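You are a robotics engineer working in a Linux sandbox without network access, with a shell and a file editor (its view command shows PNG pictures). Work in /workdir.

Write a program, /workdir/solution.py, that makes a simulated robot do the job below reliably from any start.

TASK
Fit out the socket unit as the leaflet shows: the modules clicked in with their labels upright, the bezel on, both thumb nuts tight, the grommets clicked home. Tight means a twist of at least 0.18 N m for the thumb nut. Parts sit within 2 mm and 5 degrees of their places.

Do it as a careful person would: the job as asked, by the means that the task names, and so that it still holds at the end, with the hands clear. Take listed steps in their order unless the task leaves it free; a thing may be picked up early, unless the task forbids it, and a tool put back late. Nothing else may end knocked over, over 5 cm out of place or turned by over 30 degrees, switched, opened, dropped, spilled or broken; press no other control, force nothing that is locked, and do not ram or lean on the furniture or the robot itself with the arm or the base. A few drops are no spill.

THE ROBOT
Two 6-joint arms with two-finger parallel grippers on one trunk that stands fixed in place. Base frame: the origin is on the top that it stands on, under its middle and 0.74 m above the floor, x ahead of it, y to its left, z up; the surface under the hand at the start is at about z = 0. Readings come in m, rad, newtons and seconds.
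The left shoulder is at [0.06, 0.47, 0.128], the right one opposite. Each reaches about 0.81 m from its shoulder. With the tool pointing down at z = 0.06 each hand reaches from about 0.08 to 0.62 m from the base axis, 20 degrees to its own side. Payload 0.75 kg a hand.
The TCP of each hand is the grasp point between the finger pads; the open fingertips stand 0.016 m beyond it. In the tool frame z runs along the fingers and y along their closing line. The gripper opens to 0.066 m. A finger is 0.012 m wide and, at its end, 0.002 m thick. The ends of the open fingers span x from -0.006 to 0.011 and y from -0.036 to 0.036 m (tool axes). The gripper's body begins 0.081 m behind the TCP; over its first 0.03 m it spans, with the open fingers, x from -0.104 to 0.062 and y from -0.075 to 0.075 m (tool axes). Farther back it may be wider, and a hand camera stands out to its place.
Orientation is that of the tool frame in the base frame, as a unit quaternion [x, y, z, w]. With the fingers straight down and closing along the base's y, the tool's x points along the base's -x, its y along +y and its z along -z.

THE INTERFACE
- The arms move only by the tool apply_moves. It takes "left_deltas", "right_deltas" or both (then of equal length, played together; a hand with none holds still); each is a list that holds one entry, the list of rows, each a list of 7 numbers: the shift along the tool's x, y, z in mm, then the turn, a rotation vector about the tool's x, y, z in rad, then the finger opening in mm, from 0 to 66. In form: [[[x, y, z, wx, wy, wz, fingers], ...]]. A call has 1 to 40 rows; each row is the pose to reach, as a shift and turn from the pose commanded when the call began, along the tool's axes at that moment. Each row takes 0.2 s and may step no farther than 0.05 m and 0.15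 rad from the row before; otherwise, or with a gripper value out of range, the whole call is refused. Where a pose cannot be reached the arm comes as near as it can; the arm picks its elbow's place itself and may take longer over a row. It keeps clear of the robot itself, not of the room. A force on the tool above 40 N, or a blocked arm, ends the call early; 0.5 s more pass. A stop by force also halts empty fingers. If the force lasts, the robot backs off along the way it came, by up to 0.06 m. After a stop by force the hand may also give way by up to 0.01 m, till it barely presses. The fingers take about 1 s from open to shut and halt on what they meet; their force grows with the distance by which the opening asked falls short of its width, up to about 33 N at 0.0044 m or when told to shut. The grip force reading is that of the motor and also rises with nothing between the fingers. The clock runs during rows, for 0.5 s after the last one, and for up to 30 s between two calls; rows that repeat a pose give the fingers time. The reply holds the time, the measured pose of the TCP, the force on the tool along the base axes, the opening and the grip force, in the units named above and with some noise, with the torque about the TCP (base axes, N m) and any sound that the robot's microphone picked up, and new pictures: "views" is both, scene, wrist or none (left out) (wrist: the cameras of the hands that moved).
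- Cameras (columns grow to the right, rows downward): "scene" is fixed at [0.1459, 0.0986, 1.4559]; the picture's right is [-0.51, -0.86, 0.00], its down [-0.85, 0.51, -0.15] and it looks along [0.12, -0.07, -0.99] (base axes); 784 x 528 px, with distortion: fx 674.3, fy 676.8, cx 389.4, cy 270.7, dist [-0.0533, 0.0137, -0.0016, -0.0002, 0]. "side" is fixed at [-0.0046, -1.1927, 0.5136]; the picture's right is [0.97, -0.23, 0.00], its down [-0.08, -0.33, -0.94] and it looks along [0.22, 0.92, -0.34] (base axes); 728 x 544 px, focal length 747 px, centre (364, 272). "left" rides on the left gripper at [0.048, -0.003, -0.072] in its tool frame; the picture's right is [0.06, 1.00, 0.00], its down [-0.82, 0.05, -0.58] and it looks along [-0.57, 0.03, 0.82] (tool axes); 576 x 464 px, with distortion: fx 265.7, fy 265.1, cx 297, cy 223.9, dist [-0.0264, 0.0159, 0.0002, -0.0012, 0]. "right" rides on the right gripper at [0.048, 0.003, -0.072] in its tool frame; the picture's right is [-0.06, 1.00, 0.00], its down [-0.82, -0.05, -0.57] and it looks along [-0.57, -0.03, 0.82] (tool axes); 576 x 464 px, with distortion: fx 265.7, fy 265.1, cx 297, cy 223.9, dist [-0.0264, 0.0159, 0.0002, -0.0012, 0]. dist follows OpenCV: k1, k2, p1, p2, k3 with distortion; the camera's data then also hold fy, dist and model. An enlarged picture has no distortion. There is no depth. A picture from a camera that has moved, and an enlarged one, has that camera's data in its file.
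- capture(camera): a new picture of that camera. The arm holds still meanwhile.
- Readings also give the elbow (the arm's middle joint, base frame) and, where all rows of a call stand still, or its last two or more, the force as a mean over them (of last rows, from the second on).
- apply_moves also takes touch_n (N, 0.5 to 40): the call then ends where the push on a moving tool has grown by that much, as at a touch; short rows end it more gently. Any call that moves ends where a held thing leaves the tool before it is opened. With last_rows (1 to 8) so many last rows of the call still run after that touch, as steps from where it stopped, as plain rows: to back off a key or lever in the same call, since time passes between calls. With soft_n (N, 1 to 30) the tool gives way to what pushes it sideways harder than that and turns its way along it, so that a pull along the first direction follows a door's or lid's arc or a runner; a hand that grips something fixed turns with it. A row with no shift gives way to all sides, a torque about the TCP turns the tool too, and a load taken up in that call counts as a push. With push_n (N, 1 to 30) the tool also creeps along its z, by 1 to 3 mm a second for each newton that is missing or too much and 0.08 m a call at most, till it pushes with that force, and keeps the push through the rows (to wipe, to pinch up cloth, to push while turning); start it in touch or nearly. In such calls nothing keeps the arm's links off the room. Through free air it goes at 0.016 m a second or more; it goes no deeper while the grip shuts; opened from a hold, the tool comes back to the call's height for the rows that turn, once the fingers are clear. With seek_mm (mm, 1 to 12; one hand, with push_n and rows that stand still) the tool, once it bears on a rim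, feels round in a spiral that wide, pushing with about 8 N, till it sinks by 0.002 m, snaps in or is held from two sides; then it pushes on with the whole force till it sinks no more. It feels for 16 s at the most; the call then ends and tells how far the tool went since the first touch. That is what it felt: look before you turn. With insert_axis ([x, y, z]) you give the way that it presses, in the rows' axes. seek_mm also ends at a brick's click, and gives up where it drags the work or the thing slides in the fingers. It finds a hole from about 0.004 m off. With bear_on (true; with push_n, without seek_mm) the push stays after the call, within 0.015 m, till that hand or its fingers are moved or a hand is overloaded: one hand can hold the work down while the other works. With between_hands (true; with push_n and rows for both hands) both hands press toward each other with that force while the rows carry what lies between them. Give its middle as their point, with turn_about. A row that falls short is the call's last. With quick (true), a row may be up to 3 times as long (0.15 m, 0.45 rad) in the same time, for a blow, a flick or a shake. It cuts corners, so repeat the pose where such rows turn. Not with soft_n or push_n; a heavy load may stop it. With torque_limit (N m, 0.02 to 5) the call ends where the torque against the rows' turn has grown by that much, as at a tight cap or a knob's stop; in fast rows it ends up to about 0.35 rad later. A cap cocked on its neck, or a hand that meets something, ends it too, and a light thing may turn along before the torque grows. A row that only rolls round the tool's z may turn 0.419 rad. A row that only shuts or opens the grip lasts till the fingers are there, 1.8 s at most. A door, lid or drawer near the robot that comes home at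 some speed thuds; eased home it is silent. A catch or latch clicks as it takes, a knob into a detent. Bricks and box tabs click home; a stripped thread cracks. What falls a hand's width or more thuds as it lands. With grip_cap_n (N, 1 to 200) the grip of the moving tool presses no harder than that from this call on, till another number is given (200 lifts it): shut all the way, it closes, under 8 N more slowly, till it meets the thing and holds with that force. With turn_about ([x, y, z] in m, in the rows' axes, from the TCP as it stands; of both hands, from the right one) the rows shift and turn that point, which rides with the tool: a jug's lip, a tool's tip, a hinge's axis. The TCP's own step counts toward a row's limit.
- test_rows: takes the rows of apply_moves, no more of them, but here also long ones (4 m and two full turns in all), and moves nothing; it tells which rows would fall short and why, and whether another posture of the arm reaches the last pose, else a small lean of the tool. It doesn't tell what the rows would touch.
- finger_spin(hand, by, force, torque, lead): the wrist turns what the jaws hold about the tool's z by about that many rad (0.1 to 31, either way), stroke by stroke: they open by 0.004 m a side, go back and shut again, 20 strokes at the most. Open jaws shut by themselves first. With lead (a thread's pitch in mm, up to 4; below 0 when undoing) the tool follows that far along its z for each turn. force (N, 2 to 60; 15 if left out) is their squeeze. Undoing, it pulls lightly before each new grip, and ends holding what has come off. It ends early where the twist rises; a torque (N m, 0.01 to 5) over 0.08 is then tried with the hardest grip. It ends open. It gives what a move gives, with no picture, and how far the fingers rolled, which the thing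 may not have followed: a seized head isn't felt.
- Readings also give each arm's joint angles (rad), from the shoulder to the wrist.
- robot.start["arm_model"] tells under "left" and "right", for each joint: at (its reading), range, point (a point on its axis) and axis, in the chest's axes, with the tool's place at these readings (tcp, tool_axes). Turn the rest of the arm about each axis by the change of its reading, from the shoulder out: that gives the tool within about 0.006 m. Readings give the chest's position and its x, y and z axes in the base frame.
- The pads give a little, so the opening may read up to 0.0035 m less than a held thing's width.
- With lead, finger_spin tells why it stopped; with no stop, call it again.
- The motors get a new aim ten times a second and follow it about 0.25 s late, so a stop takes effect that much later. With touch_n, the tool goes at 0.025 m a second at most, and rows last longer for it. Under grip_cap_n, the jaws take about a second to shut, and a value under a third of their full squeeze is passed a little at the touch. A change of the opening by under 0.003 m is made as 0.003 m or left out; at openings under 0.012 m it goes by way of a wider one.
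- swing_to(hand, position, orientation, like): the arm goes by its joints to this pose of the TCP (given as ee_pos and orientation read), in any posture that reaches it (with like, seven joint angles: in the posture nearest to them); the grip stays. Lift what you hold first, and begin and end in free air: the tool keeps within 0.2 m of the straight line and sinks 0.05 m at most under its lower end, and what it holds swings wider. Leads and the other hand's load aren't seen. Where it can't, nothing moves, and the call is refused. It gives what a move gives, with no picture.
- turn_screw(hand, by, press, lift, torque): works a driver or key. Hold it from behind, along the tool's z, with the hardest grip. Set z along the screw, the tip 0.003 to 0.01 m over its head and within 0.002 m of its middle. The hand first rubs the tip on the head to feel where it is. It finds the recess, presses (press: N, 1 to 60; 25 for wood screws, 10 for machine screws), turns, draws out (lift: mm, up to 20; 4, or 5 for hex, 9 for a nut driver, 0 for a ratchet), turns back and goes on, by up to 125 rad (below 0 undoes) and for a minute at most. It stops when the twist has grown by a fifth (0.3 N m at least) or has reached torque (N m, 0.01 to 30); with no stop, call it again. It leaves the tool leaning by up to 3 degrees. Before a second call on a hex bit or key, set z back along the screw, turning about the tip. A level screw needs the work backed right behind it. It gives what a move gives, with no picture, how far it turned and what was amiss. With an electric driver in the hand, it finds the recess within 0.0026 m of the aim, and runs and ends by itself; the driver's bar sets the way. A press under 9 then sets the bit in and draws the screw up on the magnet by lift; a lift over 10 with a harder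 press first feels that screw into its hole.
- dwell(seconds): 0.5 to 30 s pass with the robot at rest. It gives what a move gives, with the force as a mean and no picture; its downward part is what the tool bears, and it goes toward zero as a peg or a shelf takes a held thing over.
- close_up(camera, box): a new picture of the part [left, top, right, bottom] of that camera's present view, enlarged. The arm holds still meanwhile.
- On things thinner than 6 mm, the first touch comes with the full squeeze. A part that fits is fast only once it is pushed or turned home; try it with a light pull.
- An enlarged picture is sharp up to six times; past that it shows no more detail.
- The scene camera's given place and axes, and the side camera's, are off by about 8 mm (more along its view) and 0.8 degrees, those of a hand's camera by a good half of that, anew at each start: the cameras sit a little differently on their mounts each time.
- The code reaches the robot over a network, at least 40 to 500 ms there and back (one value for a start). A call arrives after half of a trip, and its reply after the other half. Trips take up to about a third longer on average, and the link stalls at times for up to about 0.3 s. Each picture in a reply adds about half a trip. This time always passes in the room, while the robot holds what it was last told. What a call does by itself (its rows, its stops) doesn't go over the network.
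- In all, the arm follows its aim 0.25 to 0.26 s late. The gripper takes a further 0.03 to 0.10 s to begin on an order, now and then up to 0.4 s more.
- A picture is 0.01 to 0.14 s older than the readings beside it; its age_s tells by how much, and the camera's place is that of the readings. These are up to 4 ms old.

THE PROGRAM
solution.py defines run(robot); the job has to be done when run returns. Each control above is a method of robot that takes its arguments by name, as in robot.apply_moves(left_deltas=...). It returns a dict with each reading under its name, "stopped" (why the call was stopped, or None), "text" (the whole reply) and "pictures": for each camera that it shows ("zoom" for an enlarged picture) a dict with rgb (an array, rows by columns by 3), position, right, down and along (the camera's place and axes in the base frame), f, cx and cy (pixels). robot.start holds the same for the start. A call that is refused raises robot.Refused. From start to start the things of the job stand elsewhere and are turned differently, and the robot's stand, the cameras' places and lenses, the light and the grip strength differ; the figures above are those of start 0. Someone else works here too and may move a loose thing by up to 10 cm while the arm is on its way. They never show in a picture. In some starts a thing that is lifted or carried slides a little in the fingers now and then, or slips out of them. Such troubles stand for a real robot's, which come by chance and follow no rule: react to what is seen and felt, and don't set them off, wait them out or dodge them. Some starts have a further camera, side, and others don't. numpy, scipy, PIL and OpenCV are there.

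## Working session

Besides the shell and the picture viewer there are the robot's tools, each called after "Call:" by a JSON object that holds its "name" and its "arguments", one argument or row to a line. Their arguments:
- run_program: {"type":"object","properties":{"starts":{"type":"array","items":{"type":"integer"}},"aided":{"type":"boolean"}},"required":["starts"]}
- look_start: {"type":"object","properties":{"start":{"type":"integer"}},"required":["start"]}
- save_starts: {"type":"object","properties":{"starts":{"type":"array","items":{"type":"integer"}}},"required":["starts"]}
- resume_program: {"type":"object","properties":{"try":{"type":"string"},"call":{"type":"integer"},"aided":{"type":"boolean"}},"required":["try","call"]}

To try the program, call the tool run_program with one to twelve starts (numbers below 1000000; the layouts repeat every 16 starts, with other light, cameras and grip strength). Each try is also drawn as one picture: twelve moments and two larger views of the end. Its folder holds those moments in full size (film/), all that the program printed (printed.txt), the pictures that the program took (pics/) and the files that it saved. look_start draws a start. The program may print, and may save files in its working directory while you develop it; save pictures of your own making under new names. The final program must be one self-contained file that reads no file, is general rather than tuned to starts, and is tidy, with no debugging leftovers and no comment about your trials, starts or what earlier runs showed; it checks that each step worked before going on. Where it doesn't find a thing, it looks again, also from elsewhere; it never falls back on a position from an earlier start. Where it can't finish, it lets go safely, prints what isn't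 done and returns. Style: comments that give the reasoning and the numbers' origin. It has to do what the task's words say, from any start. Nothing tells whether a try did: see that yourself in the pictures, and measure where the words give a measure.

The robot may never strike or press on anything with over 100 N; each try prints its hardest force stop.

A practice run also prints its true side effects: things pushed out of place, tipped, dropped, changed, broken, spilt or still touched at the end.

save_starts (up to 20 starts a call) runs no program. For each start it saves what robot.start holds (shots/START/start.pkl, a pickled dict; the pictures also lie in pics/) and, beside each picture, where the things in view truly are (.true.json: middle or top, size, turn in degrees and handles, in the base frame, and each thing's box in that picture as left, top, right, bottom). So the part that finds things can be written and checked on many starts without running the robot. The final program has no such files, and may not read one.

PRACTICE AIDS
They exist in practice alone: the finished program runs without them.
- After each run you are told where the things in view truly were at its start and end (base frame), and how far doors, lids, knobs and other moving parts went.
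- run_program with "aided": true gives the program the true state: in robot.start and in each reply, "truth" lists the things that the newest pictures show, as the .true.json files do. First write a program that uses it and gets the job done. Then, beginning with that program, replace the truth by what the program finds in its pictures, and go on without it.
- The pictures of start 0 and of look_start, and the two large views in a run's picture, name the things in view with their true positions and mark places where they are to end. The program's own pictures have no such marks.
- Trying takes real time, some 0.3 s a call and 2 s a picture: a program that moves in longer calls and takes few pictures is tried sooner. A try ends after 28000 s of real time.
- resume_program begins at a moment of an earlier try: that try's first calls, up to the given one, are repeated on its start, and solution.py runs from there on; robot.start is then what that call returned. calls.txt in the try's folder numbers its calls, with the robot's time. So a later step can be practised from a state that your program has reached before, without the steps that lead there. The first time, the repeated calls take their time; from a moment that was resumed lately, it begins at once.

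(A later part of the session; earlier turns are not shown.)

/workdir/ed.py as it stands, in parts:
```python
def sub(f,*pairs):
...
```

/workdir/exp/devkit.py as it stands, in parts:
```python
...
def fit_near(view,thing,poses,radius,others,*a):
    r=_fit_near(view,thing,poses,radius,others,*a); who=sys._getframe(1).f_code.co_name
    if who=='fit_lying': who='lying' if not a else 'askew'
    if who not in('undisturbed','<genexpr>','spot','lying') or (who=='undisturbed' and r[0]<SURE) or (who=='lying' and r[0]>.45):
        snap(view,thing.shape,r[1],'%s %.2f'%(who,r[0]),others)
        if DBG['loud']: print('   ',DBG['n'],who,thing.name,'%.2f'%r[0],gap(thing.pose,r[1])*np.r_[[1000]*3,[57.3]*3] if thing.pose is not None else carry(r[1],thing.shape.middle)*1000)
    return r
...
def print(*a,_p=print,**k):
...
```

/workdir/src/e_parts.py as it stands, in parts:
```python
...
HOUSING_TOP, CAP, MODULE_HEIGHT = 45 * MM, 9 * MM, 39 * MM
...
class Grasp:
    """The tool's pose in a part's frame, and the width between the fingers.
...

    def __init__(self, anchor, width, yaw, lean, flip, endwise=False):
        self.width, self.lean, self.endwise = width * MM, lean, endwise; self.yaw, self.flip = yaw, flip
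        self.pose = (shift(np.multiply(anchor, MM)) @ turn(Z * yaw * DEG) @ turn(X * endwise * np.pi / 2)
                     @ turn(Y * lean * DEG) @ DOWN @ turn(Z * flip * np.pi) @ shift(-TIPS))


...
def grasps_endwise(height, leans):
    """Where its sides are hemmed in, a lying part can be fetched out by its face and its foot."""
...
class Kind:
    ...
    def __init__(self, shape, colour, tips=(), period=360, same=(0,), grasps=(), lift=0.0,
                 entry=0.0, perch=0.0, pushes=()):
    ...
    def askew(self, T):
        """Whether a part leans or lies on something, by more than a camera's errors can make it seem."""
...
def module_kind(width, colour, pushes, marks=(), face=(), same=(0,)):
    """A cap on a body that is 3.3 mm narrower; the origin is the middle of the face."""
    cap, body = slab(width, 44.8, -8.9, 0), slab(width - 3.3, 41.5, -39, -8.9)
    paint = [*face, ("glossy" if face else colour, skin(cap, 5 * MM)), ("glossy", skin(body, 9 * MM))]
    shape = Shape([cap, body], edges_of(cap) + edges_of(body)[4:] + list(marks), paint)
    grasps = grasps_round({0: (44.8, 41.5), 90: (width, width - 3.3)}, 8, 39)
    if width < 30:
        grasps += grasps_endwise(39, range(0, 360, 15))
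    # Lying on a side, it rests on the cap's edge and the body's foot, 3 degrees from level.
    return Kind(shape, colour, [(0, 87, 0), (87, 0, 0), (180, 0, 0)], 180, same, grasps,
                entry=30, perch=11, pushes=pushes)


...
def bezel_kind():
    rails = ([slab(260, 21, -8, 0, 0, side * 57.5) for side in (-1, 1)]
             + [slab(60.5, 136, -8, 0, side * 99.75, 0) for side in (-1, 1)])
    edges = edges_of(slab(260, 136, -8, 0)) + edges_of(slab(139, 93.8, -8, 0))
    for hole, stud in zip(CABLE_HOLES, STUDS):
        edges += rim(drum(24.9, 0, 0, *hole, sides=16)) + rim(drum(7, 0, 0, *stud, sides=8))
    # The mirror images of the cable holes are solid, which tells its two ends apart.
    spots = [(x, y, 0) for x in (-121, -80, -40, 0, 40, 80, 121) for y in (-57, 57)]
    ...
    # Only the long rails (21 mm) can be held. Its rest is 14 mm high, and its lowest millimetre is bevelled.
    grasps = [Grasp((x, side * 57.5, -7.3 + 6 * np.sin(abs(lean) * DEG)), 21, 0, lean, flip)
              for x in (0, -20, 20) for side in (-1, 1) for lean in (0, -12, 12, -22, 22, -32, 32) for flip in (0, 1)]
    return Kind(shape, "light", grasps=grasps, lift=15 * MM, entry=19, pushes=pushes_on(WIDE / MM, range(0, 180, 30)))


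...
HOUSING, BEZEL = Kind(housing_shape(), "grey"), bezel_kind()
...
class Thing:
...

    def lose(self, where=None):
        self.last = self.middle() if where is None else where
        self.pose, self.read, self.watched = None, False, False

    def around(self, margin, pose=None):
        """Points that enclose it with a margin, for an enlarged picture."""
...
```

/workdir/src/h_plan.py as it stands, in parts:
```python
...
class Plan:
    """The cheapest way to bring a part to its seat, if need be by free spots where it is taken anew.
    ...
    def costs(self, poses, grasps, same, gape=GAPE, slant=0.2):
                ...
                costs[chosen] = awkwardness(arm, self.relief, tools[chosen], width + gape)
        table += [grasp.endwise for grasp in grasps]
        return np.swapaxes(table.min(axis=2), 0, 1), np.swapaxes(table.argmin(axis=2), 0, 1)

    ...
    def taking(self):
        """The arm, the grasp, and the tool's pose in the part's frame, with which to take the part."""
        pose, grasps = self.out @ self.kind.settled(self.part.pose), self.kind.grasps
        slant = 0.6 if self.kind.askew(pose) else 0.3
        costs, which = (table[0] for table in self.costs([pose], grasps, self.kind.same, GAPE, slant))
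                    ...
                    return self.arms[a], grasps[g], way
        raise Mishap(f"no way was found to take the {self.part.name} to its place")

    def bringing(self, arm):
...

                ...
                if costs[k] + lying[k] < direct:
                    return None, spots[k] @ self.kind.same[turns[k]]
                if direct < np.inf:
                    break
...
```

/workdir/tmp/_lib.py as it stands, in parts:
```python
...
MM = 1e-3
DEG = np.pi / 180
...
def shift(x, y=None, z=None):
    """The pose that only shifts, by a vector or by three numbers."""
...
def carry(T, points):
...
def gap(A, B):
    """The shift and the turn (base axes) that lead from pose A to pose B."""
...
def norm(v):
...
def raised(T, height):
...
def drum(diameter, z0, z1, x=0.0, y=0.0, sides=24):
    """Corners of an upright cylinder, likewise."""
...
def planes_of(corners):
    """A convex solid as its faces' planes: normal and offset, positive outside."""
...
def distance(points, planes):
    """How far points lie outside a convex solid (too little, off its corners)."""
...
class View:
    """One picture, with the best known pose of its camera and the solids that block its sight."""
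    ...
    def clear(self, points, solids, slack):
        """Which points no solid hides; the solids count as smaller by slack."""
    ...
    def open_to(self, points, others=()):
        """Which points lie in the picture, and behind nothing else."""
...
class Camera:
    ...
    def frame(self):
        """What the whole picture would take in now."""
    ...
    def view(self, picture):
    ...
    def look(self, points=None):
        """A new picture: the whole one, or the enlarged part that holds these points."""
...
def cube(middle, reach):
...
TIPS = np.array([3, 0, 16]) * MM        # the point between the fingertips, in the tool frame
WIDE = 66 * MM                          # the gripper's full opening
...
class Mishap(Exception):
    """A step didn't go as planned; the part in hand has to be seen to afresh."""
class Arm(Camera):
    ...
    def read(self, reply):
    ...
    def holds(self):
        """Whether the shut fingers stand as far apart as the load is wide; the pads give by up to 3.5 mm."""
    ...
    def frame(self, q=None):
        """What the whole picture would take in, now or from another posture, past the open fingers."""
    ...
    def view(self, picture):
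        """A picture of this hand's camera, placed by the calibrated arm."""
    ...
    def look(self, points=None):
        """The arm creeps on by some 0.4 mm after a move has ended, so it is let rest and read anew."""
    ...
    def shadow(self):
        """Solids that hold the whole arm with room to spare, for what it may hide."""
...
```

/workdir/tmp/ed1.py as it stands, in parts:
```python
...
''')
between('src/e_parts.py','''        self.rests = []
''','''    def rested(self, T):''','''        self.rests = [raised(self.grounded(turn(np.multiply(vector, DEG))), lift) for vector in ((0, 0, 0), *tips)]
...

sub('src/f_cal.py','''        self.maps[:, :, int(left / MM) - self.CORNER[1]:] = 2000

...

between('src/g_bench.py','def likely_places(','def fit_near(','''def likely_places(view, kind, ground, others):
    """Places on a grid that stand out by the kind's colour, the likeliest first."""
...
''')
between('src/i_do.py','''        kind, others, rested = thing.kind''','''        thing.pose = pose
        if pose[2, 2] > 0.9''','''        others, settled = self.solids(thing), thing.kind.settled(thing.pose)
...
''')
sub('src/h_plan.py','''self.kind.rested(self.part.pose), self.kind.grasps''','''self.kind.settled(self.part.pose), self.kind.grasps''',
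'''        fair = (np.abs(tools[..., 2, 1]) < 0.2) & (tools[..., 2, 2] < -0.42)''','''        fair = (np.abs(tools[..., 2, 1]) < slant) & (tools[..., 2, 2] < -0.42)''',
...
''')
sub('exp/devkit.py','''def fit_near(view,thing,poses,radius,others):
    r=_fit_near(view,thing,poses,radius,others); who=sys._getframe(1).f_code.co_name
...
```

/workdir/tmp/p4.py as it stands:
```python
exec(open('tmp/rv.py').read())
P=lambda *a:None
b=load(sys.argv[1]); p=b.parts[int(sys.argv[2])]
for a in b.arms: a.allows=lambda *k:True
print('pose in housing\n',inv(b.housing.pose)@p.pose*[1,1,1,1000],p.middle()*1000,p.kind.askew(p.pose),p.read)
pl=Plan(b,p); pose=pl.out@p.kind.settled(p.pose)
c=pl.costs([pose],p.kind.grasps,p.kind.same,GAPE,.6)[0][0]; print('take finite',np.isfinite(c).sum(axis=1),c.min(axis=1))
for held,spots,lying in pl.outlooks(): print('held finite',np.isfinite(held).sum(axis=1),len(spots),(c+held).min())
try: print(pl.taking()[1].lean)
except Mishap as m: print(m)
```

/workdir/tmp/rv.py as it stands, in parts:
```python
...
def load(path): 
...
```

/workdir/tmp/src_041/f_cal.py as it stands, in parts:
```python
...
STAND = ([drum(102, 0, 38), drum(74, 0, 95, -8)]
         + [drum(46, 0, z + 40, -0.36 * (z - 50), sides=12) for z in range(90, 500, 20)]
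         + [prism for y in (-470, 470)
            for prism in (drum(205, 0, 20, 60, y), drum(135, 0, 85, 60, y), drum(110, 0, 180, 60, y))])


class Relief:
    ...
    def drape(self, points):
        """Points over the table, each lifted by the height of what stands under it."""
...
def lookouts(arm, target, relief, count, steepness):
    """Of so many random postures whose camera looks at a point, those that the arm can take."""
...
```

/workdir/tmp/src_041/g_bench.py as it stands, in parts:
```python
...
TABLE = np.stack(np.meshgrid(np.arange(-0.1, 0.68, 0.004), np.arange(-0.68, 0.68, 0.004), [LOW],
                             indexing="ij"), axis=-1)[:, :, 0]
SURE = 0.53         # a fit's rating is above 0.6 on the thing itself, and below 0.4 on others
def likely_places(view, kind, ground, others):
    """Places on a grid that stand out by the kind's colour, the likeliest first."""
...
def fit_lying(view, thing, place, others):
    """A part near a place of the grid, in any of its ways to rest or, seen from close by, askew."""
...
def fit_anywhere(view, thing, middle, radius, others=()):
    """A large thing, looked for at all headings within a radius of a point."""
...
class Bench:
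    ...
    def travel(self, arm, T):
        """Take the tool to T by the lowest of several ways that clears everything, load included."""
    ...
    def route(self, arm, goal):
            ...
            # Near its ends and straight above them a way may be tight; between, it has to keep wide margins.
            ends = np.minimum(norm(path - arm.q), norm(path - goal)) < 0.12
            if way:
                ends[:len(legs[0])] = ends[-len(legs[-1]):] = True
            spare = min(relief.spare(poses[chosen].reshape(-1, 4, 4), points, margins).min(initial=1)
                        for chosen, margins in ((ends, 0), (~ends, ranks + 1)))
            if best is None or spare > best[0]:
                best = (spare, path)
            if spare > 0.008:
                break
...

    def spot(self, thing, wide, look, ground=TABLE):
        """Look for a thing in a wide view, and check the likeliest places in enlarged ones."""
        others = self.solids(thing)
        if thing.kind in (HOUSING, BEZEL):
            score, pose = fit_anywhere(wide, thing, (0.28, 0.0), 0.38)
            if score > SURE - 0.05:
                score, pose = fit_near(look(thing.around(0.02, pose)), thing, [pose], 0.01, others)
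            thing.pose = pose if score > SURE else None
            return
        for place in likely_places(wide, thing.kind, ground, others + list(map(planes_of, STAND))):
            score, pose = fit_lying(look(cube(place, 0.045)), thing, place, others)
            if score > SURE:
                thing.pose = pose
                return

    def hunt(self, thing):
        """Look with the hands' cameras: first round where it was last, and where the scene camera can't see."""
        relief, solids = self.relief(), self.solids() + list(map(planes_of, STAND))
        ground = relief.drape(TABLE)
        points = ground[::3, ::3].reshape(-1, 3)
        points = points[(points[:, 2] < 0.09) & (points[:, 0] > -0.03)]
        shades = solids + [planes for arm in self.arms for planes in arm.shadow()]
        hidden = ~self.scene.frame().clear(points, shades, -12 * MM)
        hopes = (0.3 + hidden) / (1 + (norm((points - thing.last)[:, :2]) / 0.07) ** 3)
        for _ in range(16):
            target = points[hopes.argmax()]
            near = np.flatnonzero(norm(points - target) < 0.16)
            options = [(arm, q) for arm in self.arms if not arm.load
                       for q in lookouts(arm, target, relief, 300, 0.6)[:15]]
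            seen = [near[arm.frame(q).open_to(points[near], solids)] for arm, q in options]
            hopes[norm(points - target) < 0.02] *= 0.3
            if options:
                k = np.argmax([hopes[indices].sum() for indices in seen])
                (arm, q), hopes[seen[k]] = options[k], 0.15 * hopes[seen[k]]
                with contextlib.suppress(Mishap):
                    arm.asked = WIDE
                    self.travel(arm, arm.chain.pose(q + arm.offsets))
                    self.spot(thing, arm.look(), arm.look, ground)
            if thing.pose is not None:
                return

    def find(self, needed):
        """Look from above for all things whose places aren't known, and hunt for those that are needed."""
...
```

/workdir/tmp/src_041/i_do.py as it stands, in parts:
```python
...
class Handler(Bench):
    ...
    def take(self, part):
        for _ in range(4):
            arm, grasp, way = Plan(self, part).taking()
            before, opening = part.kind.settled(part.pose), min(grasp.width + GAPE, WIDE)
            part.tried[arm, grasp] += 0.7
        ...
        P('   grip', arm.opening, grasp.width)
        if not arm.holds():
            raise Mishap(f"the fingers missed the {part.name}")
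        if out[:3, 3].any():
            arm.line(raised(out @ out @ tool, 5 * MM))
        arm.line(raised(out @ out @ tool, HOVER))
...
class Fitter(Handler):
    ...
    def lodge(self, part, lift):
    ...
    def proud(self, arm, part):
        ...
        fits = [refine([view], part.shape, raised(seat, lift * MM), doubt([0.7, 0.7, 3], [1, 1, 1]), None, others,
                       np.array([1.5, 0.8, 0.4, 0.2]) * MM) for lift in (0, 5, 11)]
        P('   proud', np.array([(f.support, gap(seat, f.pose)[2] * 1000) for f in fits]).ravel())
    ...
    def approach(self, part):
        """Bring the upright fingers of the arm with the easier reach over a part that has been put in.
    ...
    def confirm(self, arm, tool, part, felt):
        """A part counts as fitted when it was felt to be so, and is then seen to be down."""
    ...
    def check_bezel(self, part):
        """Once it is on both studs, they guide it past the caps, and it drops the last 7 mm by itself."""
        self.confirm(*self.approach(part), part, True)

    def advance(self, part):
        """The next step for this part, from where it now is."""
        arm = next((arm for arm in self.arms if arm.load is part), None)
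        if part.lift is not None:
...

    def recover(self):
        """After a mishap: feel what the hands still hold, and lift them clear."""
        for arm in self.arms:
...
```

View /workdir/tmp/m.png

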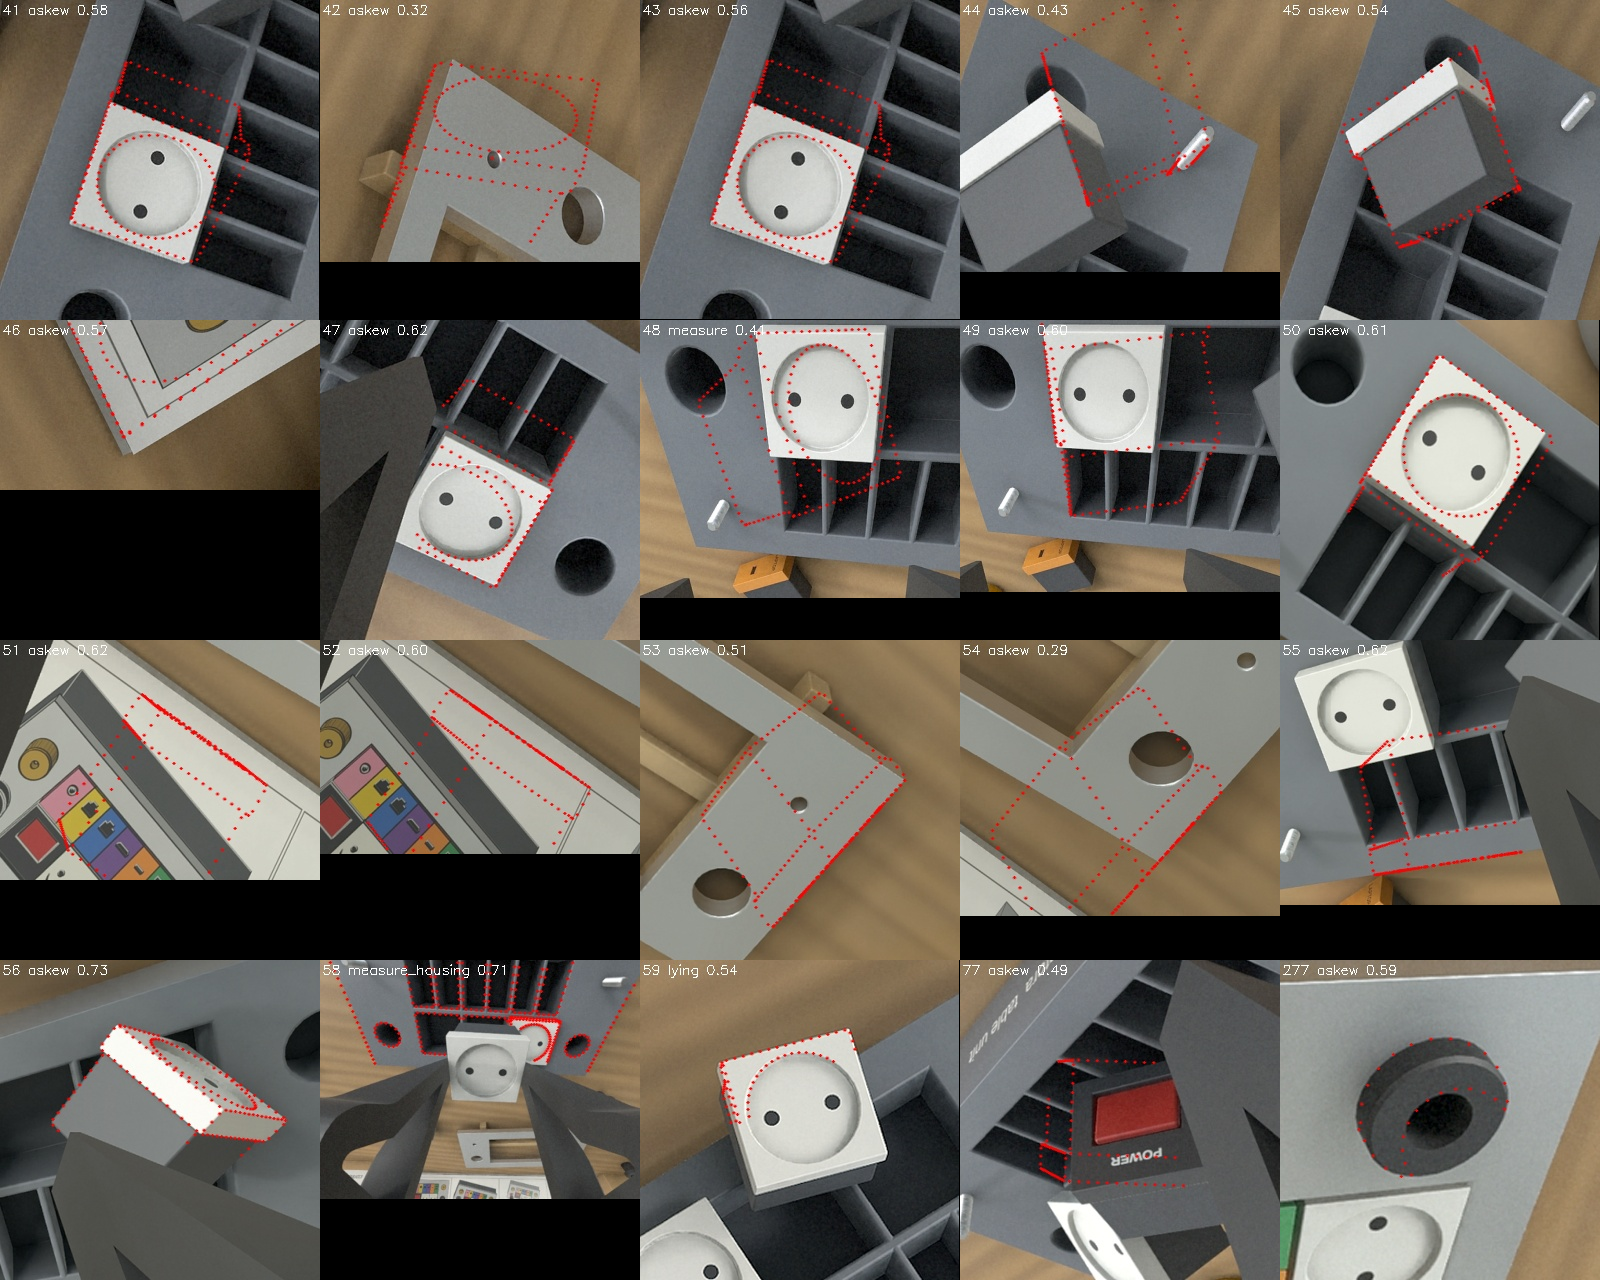

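```bash
cd /workdir && python - <<'EOF'
exec(open('ed.py').read())
between('src/g_bench.py','    def spot(self, thing, wide, look, ground=TABLE):','    def find(self, needed):','''    def spot(self, thing, wide, look, ground=TABLE):
        """Look for a thing in a wide view, and check the likeliest places in enlarged ones."""
        others = self.solids(thing)
        if thing.kind in (HOUSING, BEZEL):
            score, pose = fit_anywhere(wide, thing, (0.28, 0.0), 0.38)
            if score > SURE - 0.05:
                score, pose = fit_near(look(thing.around(0.02, pose)), thing, [pose], 0.01, others)
            thing.pose = pose if score > SURE else None
            if thing.pose is not None and thing is self.bezel and self.housing.pose is not None:
                # From afar its height can't be told; if it has fallen onto the housing, it lies on the caps.
                if norm(gap(self.housing.pose, pose)[:2]) < 0.09:
                    sight = wide.pose[:3, 3] - pose[:3, 3]
                    thing.pose = shift(sight * (HOUSING_TOP + 2 * CAP - pose[2, 3]) / sight[2]) @ pose
            return
        best, solids = SURE, others + STAND_SOLIDS
        for place in likely_places(wide, thing.kind, ground, solids):
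            score, pose = fit_lying(look(cube(place, 0.045)), thing, place, others)
            if score > best and thing.has_room(pose, solids):
                best, thing.pose = score, pose
            if best > 0.62:
                return

    def look_at(self, target, worth):
        """Bring a hand's camera to the best of some postures that face a point; worth rates a View."""
        relief = self.relief()
        options = [(arm, q) for arm in self.arms if not arm.load for q in lookouts(arm, target, relief, 300, 0.6)[:15]]
        if not options:
            raise Mishap("no hand can look there")
        arm, q = max(options, key=lambda option: worth(option[0].frame(option[1])))
        arm.asked = WIDE
        self.travel(arm, arm.chain.pose(q + arm.offsets))
        return arm

    def second_look(self, thing, eye):
        """What only looks like the thing from one side doesn't seem to be at the same place from another."""
        others, points = self.solids(thing), carry(thing.pose, thing.shape.points)
        arm = self.look_at(thing.middle(), lambda view: view.open_to(points, others).mean()
                           + 4 * min(norm(view.pose[:3, 3] - eye), 0.12))
        score, pose = fit_near(arm.look(thing.around(0.015)), thing, [thing.pose], 0.008, others)
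        return score > SURE + 0.03 and norm(gap(thing.pose, pose)[:3]) < 12 * MM

    def hunt(self, thing):
        """Look with the hands' cameras: first round where it was last, and where the scene camera can't see."""
        solids, ground = self.solids() + STAND_SOLIDS, self.relief().drape(TABLE)
        points = ground[::3, ::3].reshape(-1, 3)
        points = points[(points[:, 2] < 0.09) & (points[:, 0] > -0.03)]
        shades = solids + [planes for arm in self.arms for planes in arm.shadow()]
        hidden = ~self.scene.frame().clear(points, shades, -12 * MM)
        hopes = (0.3 + hidden) / (1 + (norm((points - thing.last)[:, :2]) / 0.07) ** 3)
        for _ in range(16):
            target = points[hopes.argmax()]
            near = np.flatnonzero(norm(points - target) < 0.16)
            with contextlib.suppress(Mishap):
                arm = self.look_at(target, lambda view: hopes[near] @ view.open_to(points[near], solids))
                hopes[near[arm.frame().open_to(points[near], solids)]] *= 0.15
                self.spot(thing, arm.look(), arm.look, ground)
                if thing.pose is not None and self.second_look(thing, arm.frame().pose[:3, 3]):
                    return
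            hopes[norm(points - target) < 0.02] *= 0.3
            thing.pose = None

''')
sub('src/g_bench.py',
'''            ends = np.minimum(norm(path - arm.q), norm(path - goal)) < 0.12
            if way:
                ends[:len(legs[0])] = ends[-len(legs[-1]):] = True
            spare = min(relief.spare(poses[chosen].reshape(-1, 4, 4), points, margins).min(initial=1)
                        for chosen, margins in ((ends, 0), (~ends, ranks + 1)))
''','''            ends = np.minimum(norm(path - arm.q), norm(path - goal)) < 0.12
            between = ~ends
            if way:
                ends[-len(legs[-1]):], between[-len(legs[-1]):] = True, False
                ends[:len(legs[0]) - 1] = between[:len(legs[0])] = False       # nothing is safer than going up
            spare = min(relief.spare(poses[chosen].reshape(-1, 4, 4), points, margins).min(initial=1)
                        for chosen, margins in ((ends, 0), (between, ranks + 1)))
''')
sub('src/f_cal.py','''            for prism in (drum(205, 0, 20, 60, y), drum(135, 0, 85, 60, y), drum(110, 0, 180, 60, y))])
''','''            for prism in (drum(205, 0, 20, 60, y), drum(135, 0, 85, 60, y), drum(110, 0, 180, 60, y))])
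STAND_SOLIDS = [planes_of(prism) for prism in STAND]
''')
sub('src/e_parts.py',
'''    def lose(self, where=None):
''','''    def has_room(self, pose, solids):
        """Whether it could lie there; if not, what was seen is one of the other things."""
        middle, thickness = carry(pose, self.shape.middle), np.ptp(self.shape.corners, axis=0).min()
        return min(distance(middle, planes) for planes in solids) > thickness / 4

    def lose(self, where=None):
''',
'''    def __init__(self, anchor, width, yaw, lean, flip, endwise=False):
        self.width, self.lean, self.endwise = width * MM, lean, endwise; self.yaw, self.flip = yaw, flip
''','''    def __init__(self, anchor, width, yaw, lean, flip, endwise=False, cost=0.0):
        self.width, self.lean, self.cost = width * MM, lean, cost + endwise; self.yaw, self.flip = yaw, flip
''',
'''    grasps = [Grasp((x, side * 57.5, -7.3 + 6 * np.sin(abs(lean) * DEG)), 21, 0, lean, flip)
              for x in (0, -20, 20) for side in (-1, 1) for lean in (0, -12, 12, -22, 22, -32, 32) for flip in (0, 1)]
''','''    # Where it has fallen onto something flat, the fingertips have to make do with half of its thickness.
    grasps = [Grasp((x, side * 57.5, -depth + 6 * np.sin(abs(lean) * DEG)), 21, 0, lean, flip, cost=cost)
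              for depth, cost in ((7.3, 0), (4.2, 2.5)) for x in (0, -20, 20) for side in (-1, 1)
              for lean in (0, -12, 12, -22, 22, -32, 32) for flip in (0, 1)]
''',
'''    if width < 30:
        grasps += grasps_endwise(39, range(0, 360, 15))
''','''    if not face:        # never by the switch's rocker
        grasps += grasps_endwise(39, range(0, 360, 15))
''')
sub('src/h_plan.py','table += [grasp.endwise for grasp in grasps]','table += [grasp.cost for grasp in grasps]','slant = 0.6 if self.kind.askew(pose) else 0.3','slant = 0.75 if self.kind.askew(pose) else 0.3')
sub('src/i_do.py',
'''            arm, grasp, way = Plan(self, part).taking()
            before,''','''            choice = Plan(self, part).taking()
            if not choice:
                part.lose()
                self.hunt(part)
                raise Mishap(f"no way was found to take the {part.name} to its place")
            arm, grasp, way = choice
            before,''',
'''np.array([1.5, 0.8, 0.4, 0.2]) * MM) for lift in (0, 5, 11)]''','''np.array([1.5, 0.8, 0.4, 0.2]) * MM) for lift in np.arange(0, part.kind.entry / MM - 2, 5.5)]''',
'''                    if not arm.holds():
                        arm.load.lose(carry(arm.pose, TIPS))
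                        arm.load = None
''','''                    if not arm.holds():
                        self.dropped(arm)
''',
'''    def recover(self):
''','''    def dropped(self, arm):
        """A part that was lost right over its place may have fallen into it, so it is looked for there first."""
        part, pose, arm.load = arm.load, arm.pose @ arm.hold, None
        if self.housing.pose is not None and norm(gap(self.housing.pose @ part.seat, pose)[:2]) < 12 * MM:
            self.lodge(part, part.kind.perch)
        else:
            part.lose(pose[:3, 3])

    def recover(self):
''',
'''        self.confirm(*self.approach(part), part, True)
''','''        self.confirm(*self.approach(part), part, True)
        if not part.fitted:
            part.pose = self.housing.pose @ raised(part.seat, part.lift)
            self.lodge(part, None)
''')
sub('src/h_plan.py','''        raise Mishap(f"no way was found to take the {self.part.name} to its place")
''','''        return None
''','''"""The arm, the grasp, and the tool's pose in the part's frame, with which to take the part."""''','''"""The arm, the grasp, and the tool's pose in the part's frame, with which to take the part, or None."""''')
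sub('exp/devkit.py',"if who not in('undisturbed','<genexpr>','spot','lying')","if who not in('undisturbed','<genexpr>','spot','lying')")
EOF
python - <<'EOF'
import re
s=open('/workdir/tmp/p4.py').read()
s=s.replace("try: print(pl.taking()[1].lean)\nexcept Mishap as m: print(m)","c=pl.taking(); print(c and (c[1].lean,c[1].cost))").replace('GAPE,.6','GAPE,.75')
open('/workdir/tmp/p4.py','w').write(s)
EOF
timeout 200 python tmp/p4.py runs/041_start23/state1.pkl 1; grep -n "def proud" -A18 src/i_do.py
```

```text
pose in housing
 [[  -0.53    0.43    0.73   59.26]
 [   0.5    -0.53    0.68   35.51]
 [   0.69    0.73    0.06   18.09]
 [   0.      0.      0.   1000.  ]] [118.42  57.59  63.61] True False
take finite [28 14] [1.02 1.01]
held finite [26 28] 0 inf
held finite [44 44] 216 inf
held finite [128 128] 864 8.114803911770602
(165, 1.0)
235:    def proud(self, arm, part):
236-        """Look how far a part that has been put in stands over its seat."""
237-        seat = self.housing.pose @ part.seat
238-        view = arm.look(part.around(0.02, seat))
239-        others = placed(self.housing.pose, self.assembly(but=part).solids)
240-        fits = [refine([view], part.shape, raised(seat, lift * MM), doubt([0.7, 0.7, 3], [1, 1, 1]), None, others,
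241-                       np.array([1.5, 0.8, 0.4, 0.2]) * MM) for lift in np.arange(0, part.kind.entry / MM - 2, 5.5)]
242-        P('   proud', np.array([(f.support, gap(seat, f.pose)[2] * 1000) for f in fits]).ravel())
243-        fit = max(fits, key=lambda fit: fit.support)
244-        # An empty bay has much the same outline as a cap, so the colour has to be there too.
245-        if fit.support < 0.4 or hue_share(view, part.shape, fit.pose, others) < 0.15:
246-            part.lose(seat[:3, 3])
247-            part.clicked = False
248-            self.lodge(part, None)
249-            raise Mishap(f"the {part.name} isn't in its place")
250-        self.lodge(part, gap(seat, fit.pose)[2])
251-        return part.lift
252-
253-    def approach(self, part):
```

```bash
cd /workdir && python - <<'EOF'
exec(open('ed.py').read())
sub('src/i_do.py','''        if not part.fitted:
            part.pose = self.housing.pose @ raised(part.seat, part.lift)
''','''        if part.lift > 6 * MM:      # it lies on the caps, and has to be taken anew
            part.pose = self.housing.pose @ raised(part.seat, part.lift)
''')
EOF
python build.py exp/devkit.py exp/full.py; rm -rf tmp/src_042; cp -r src tmp/src_042
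```

```text
2261 lines
```

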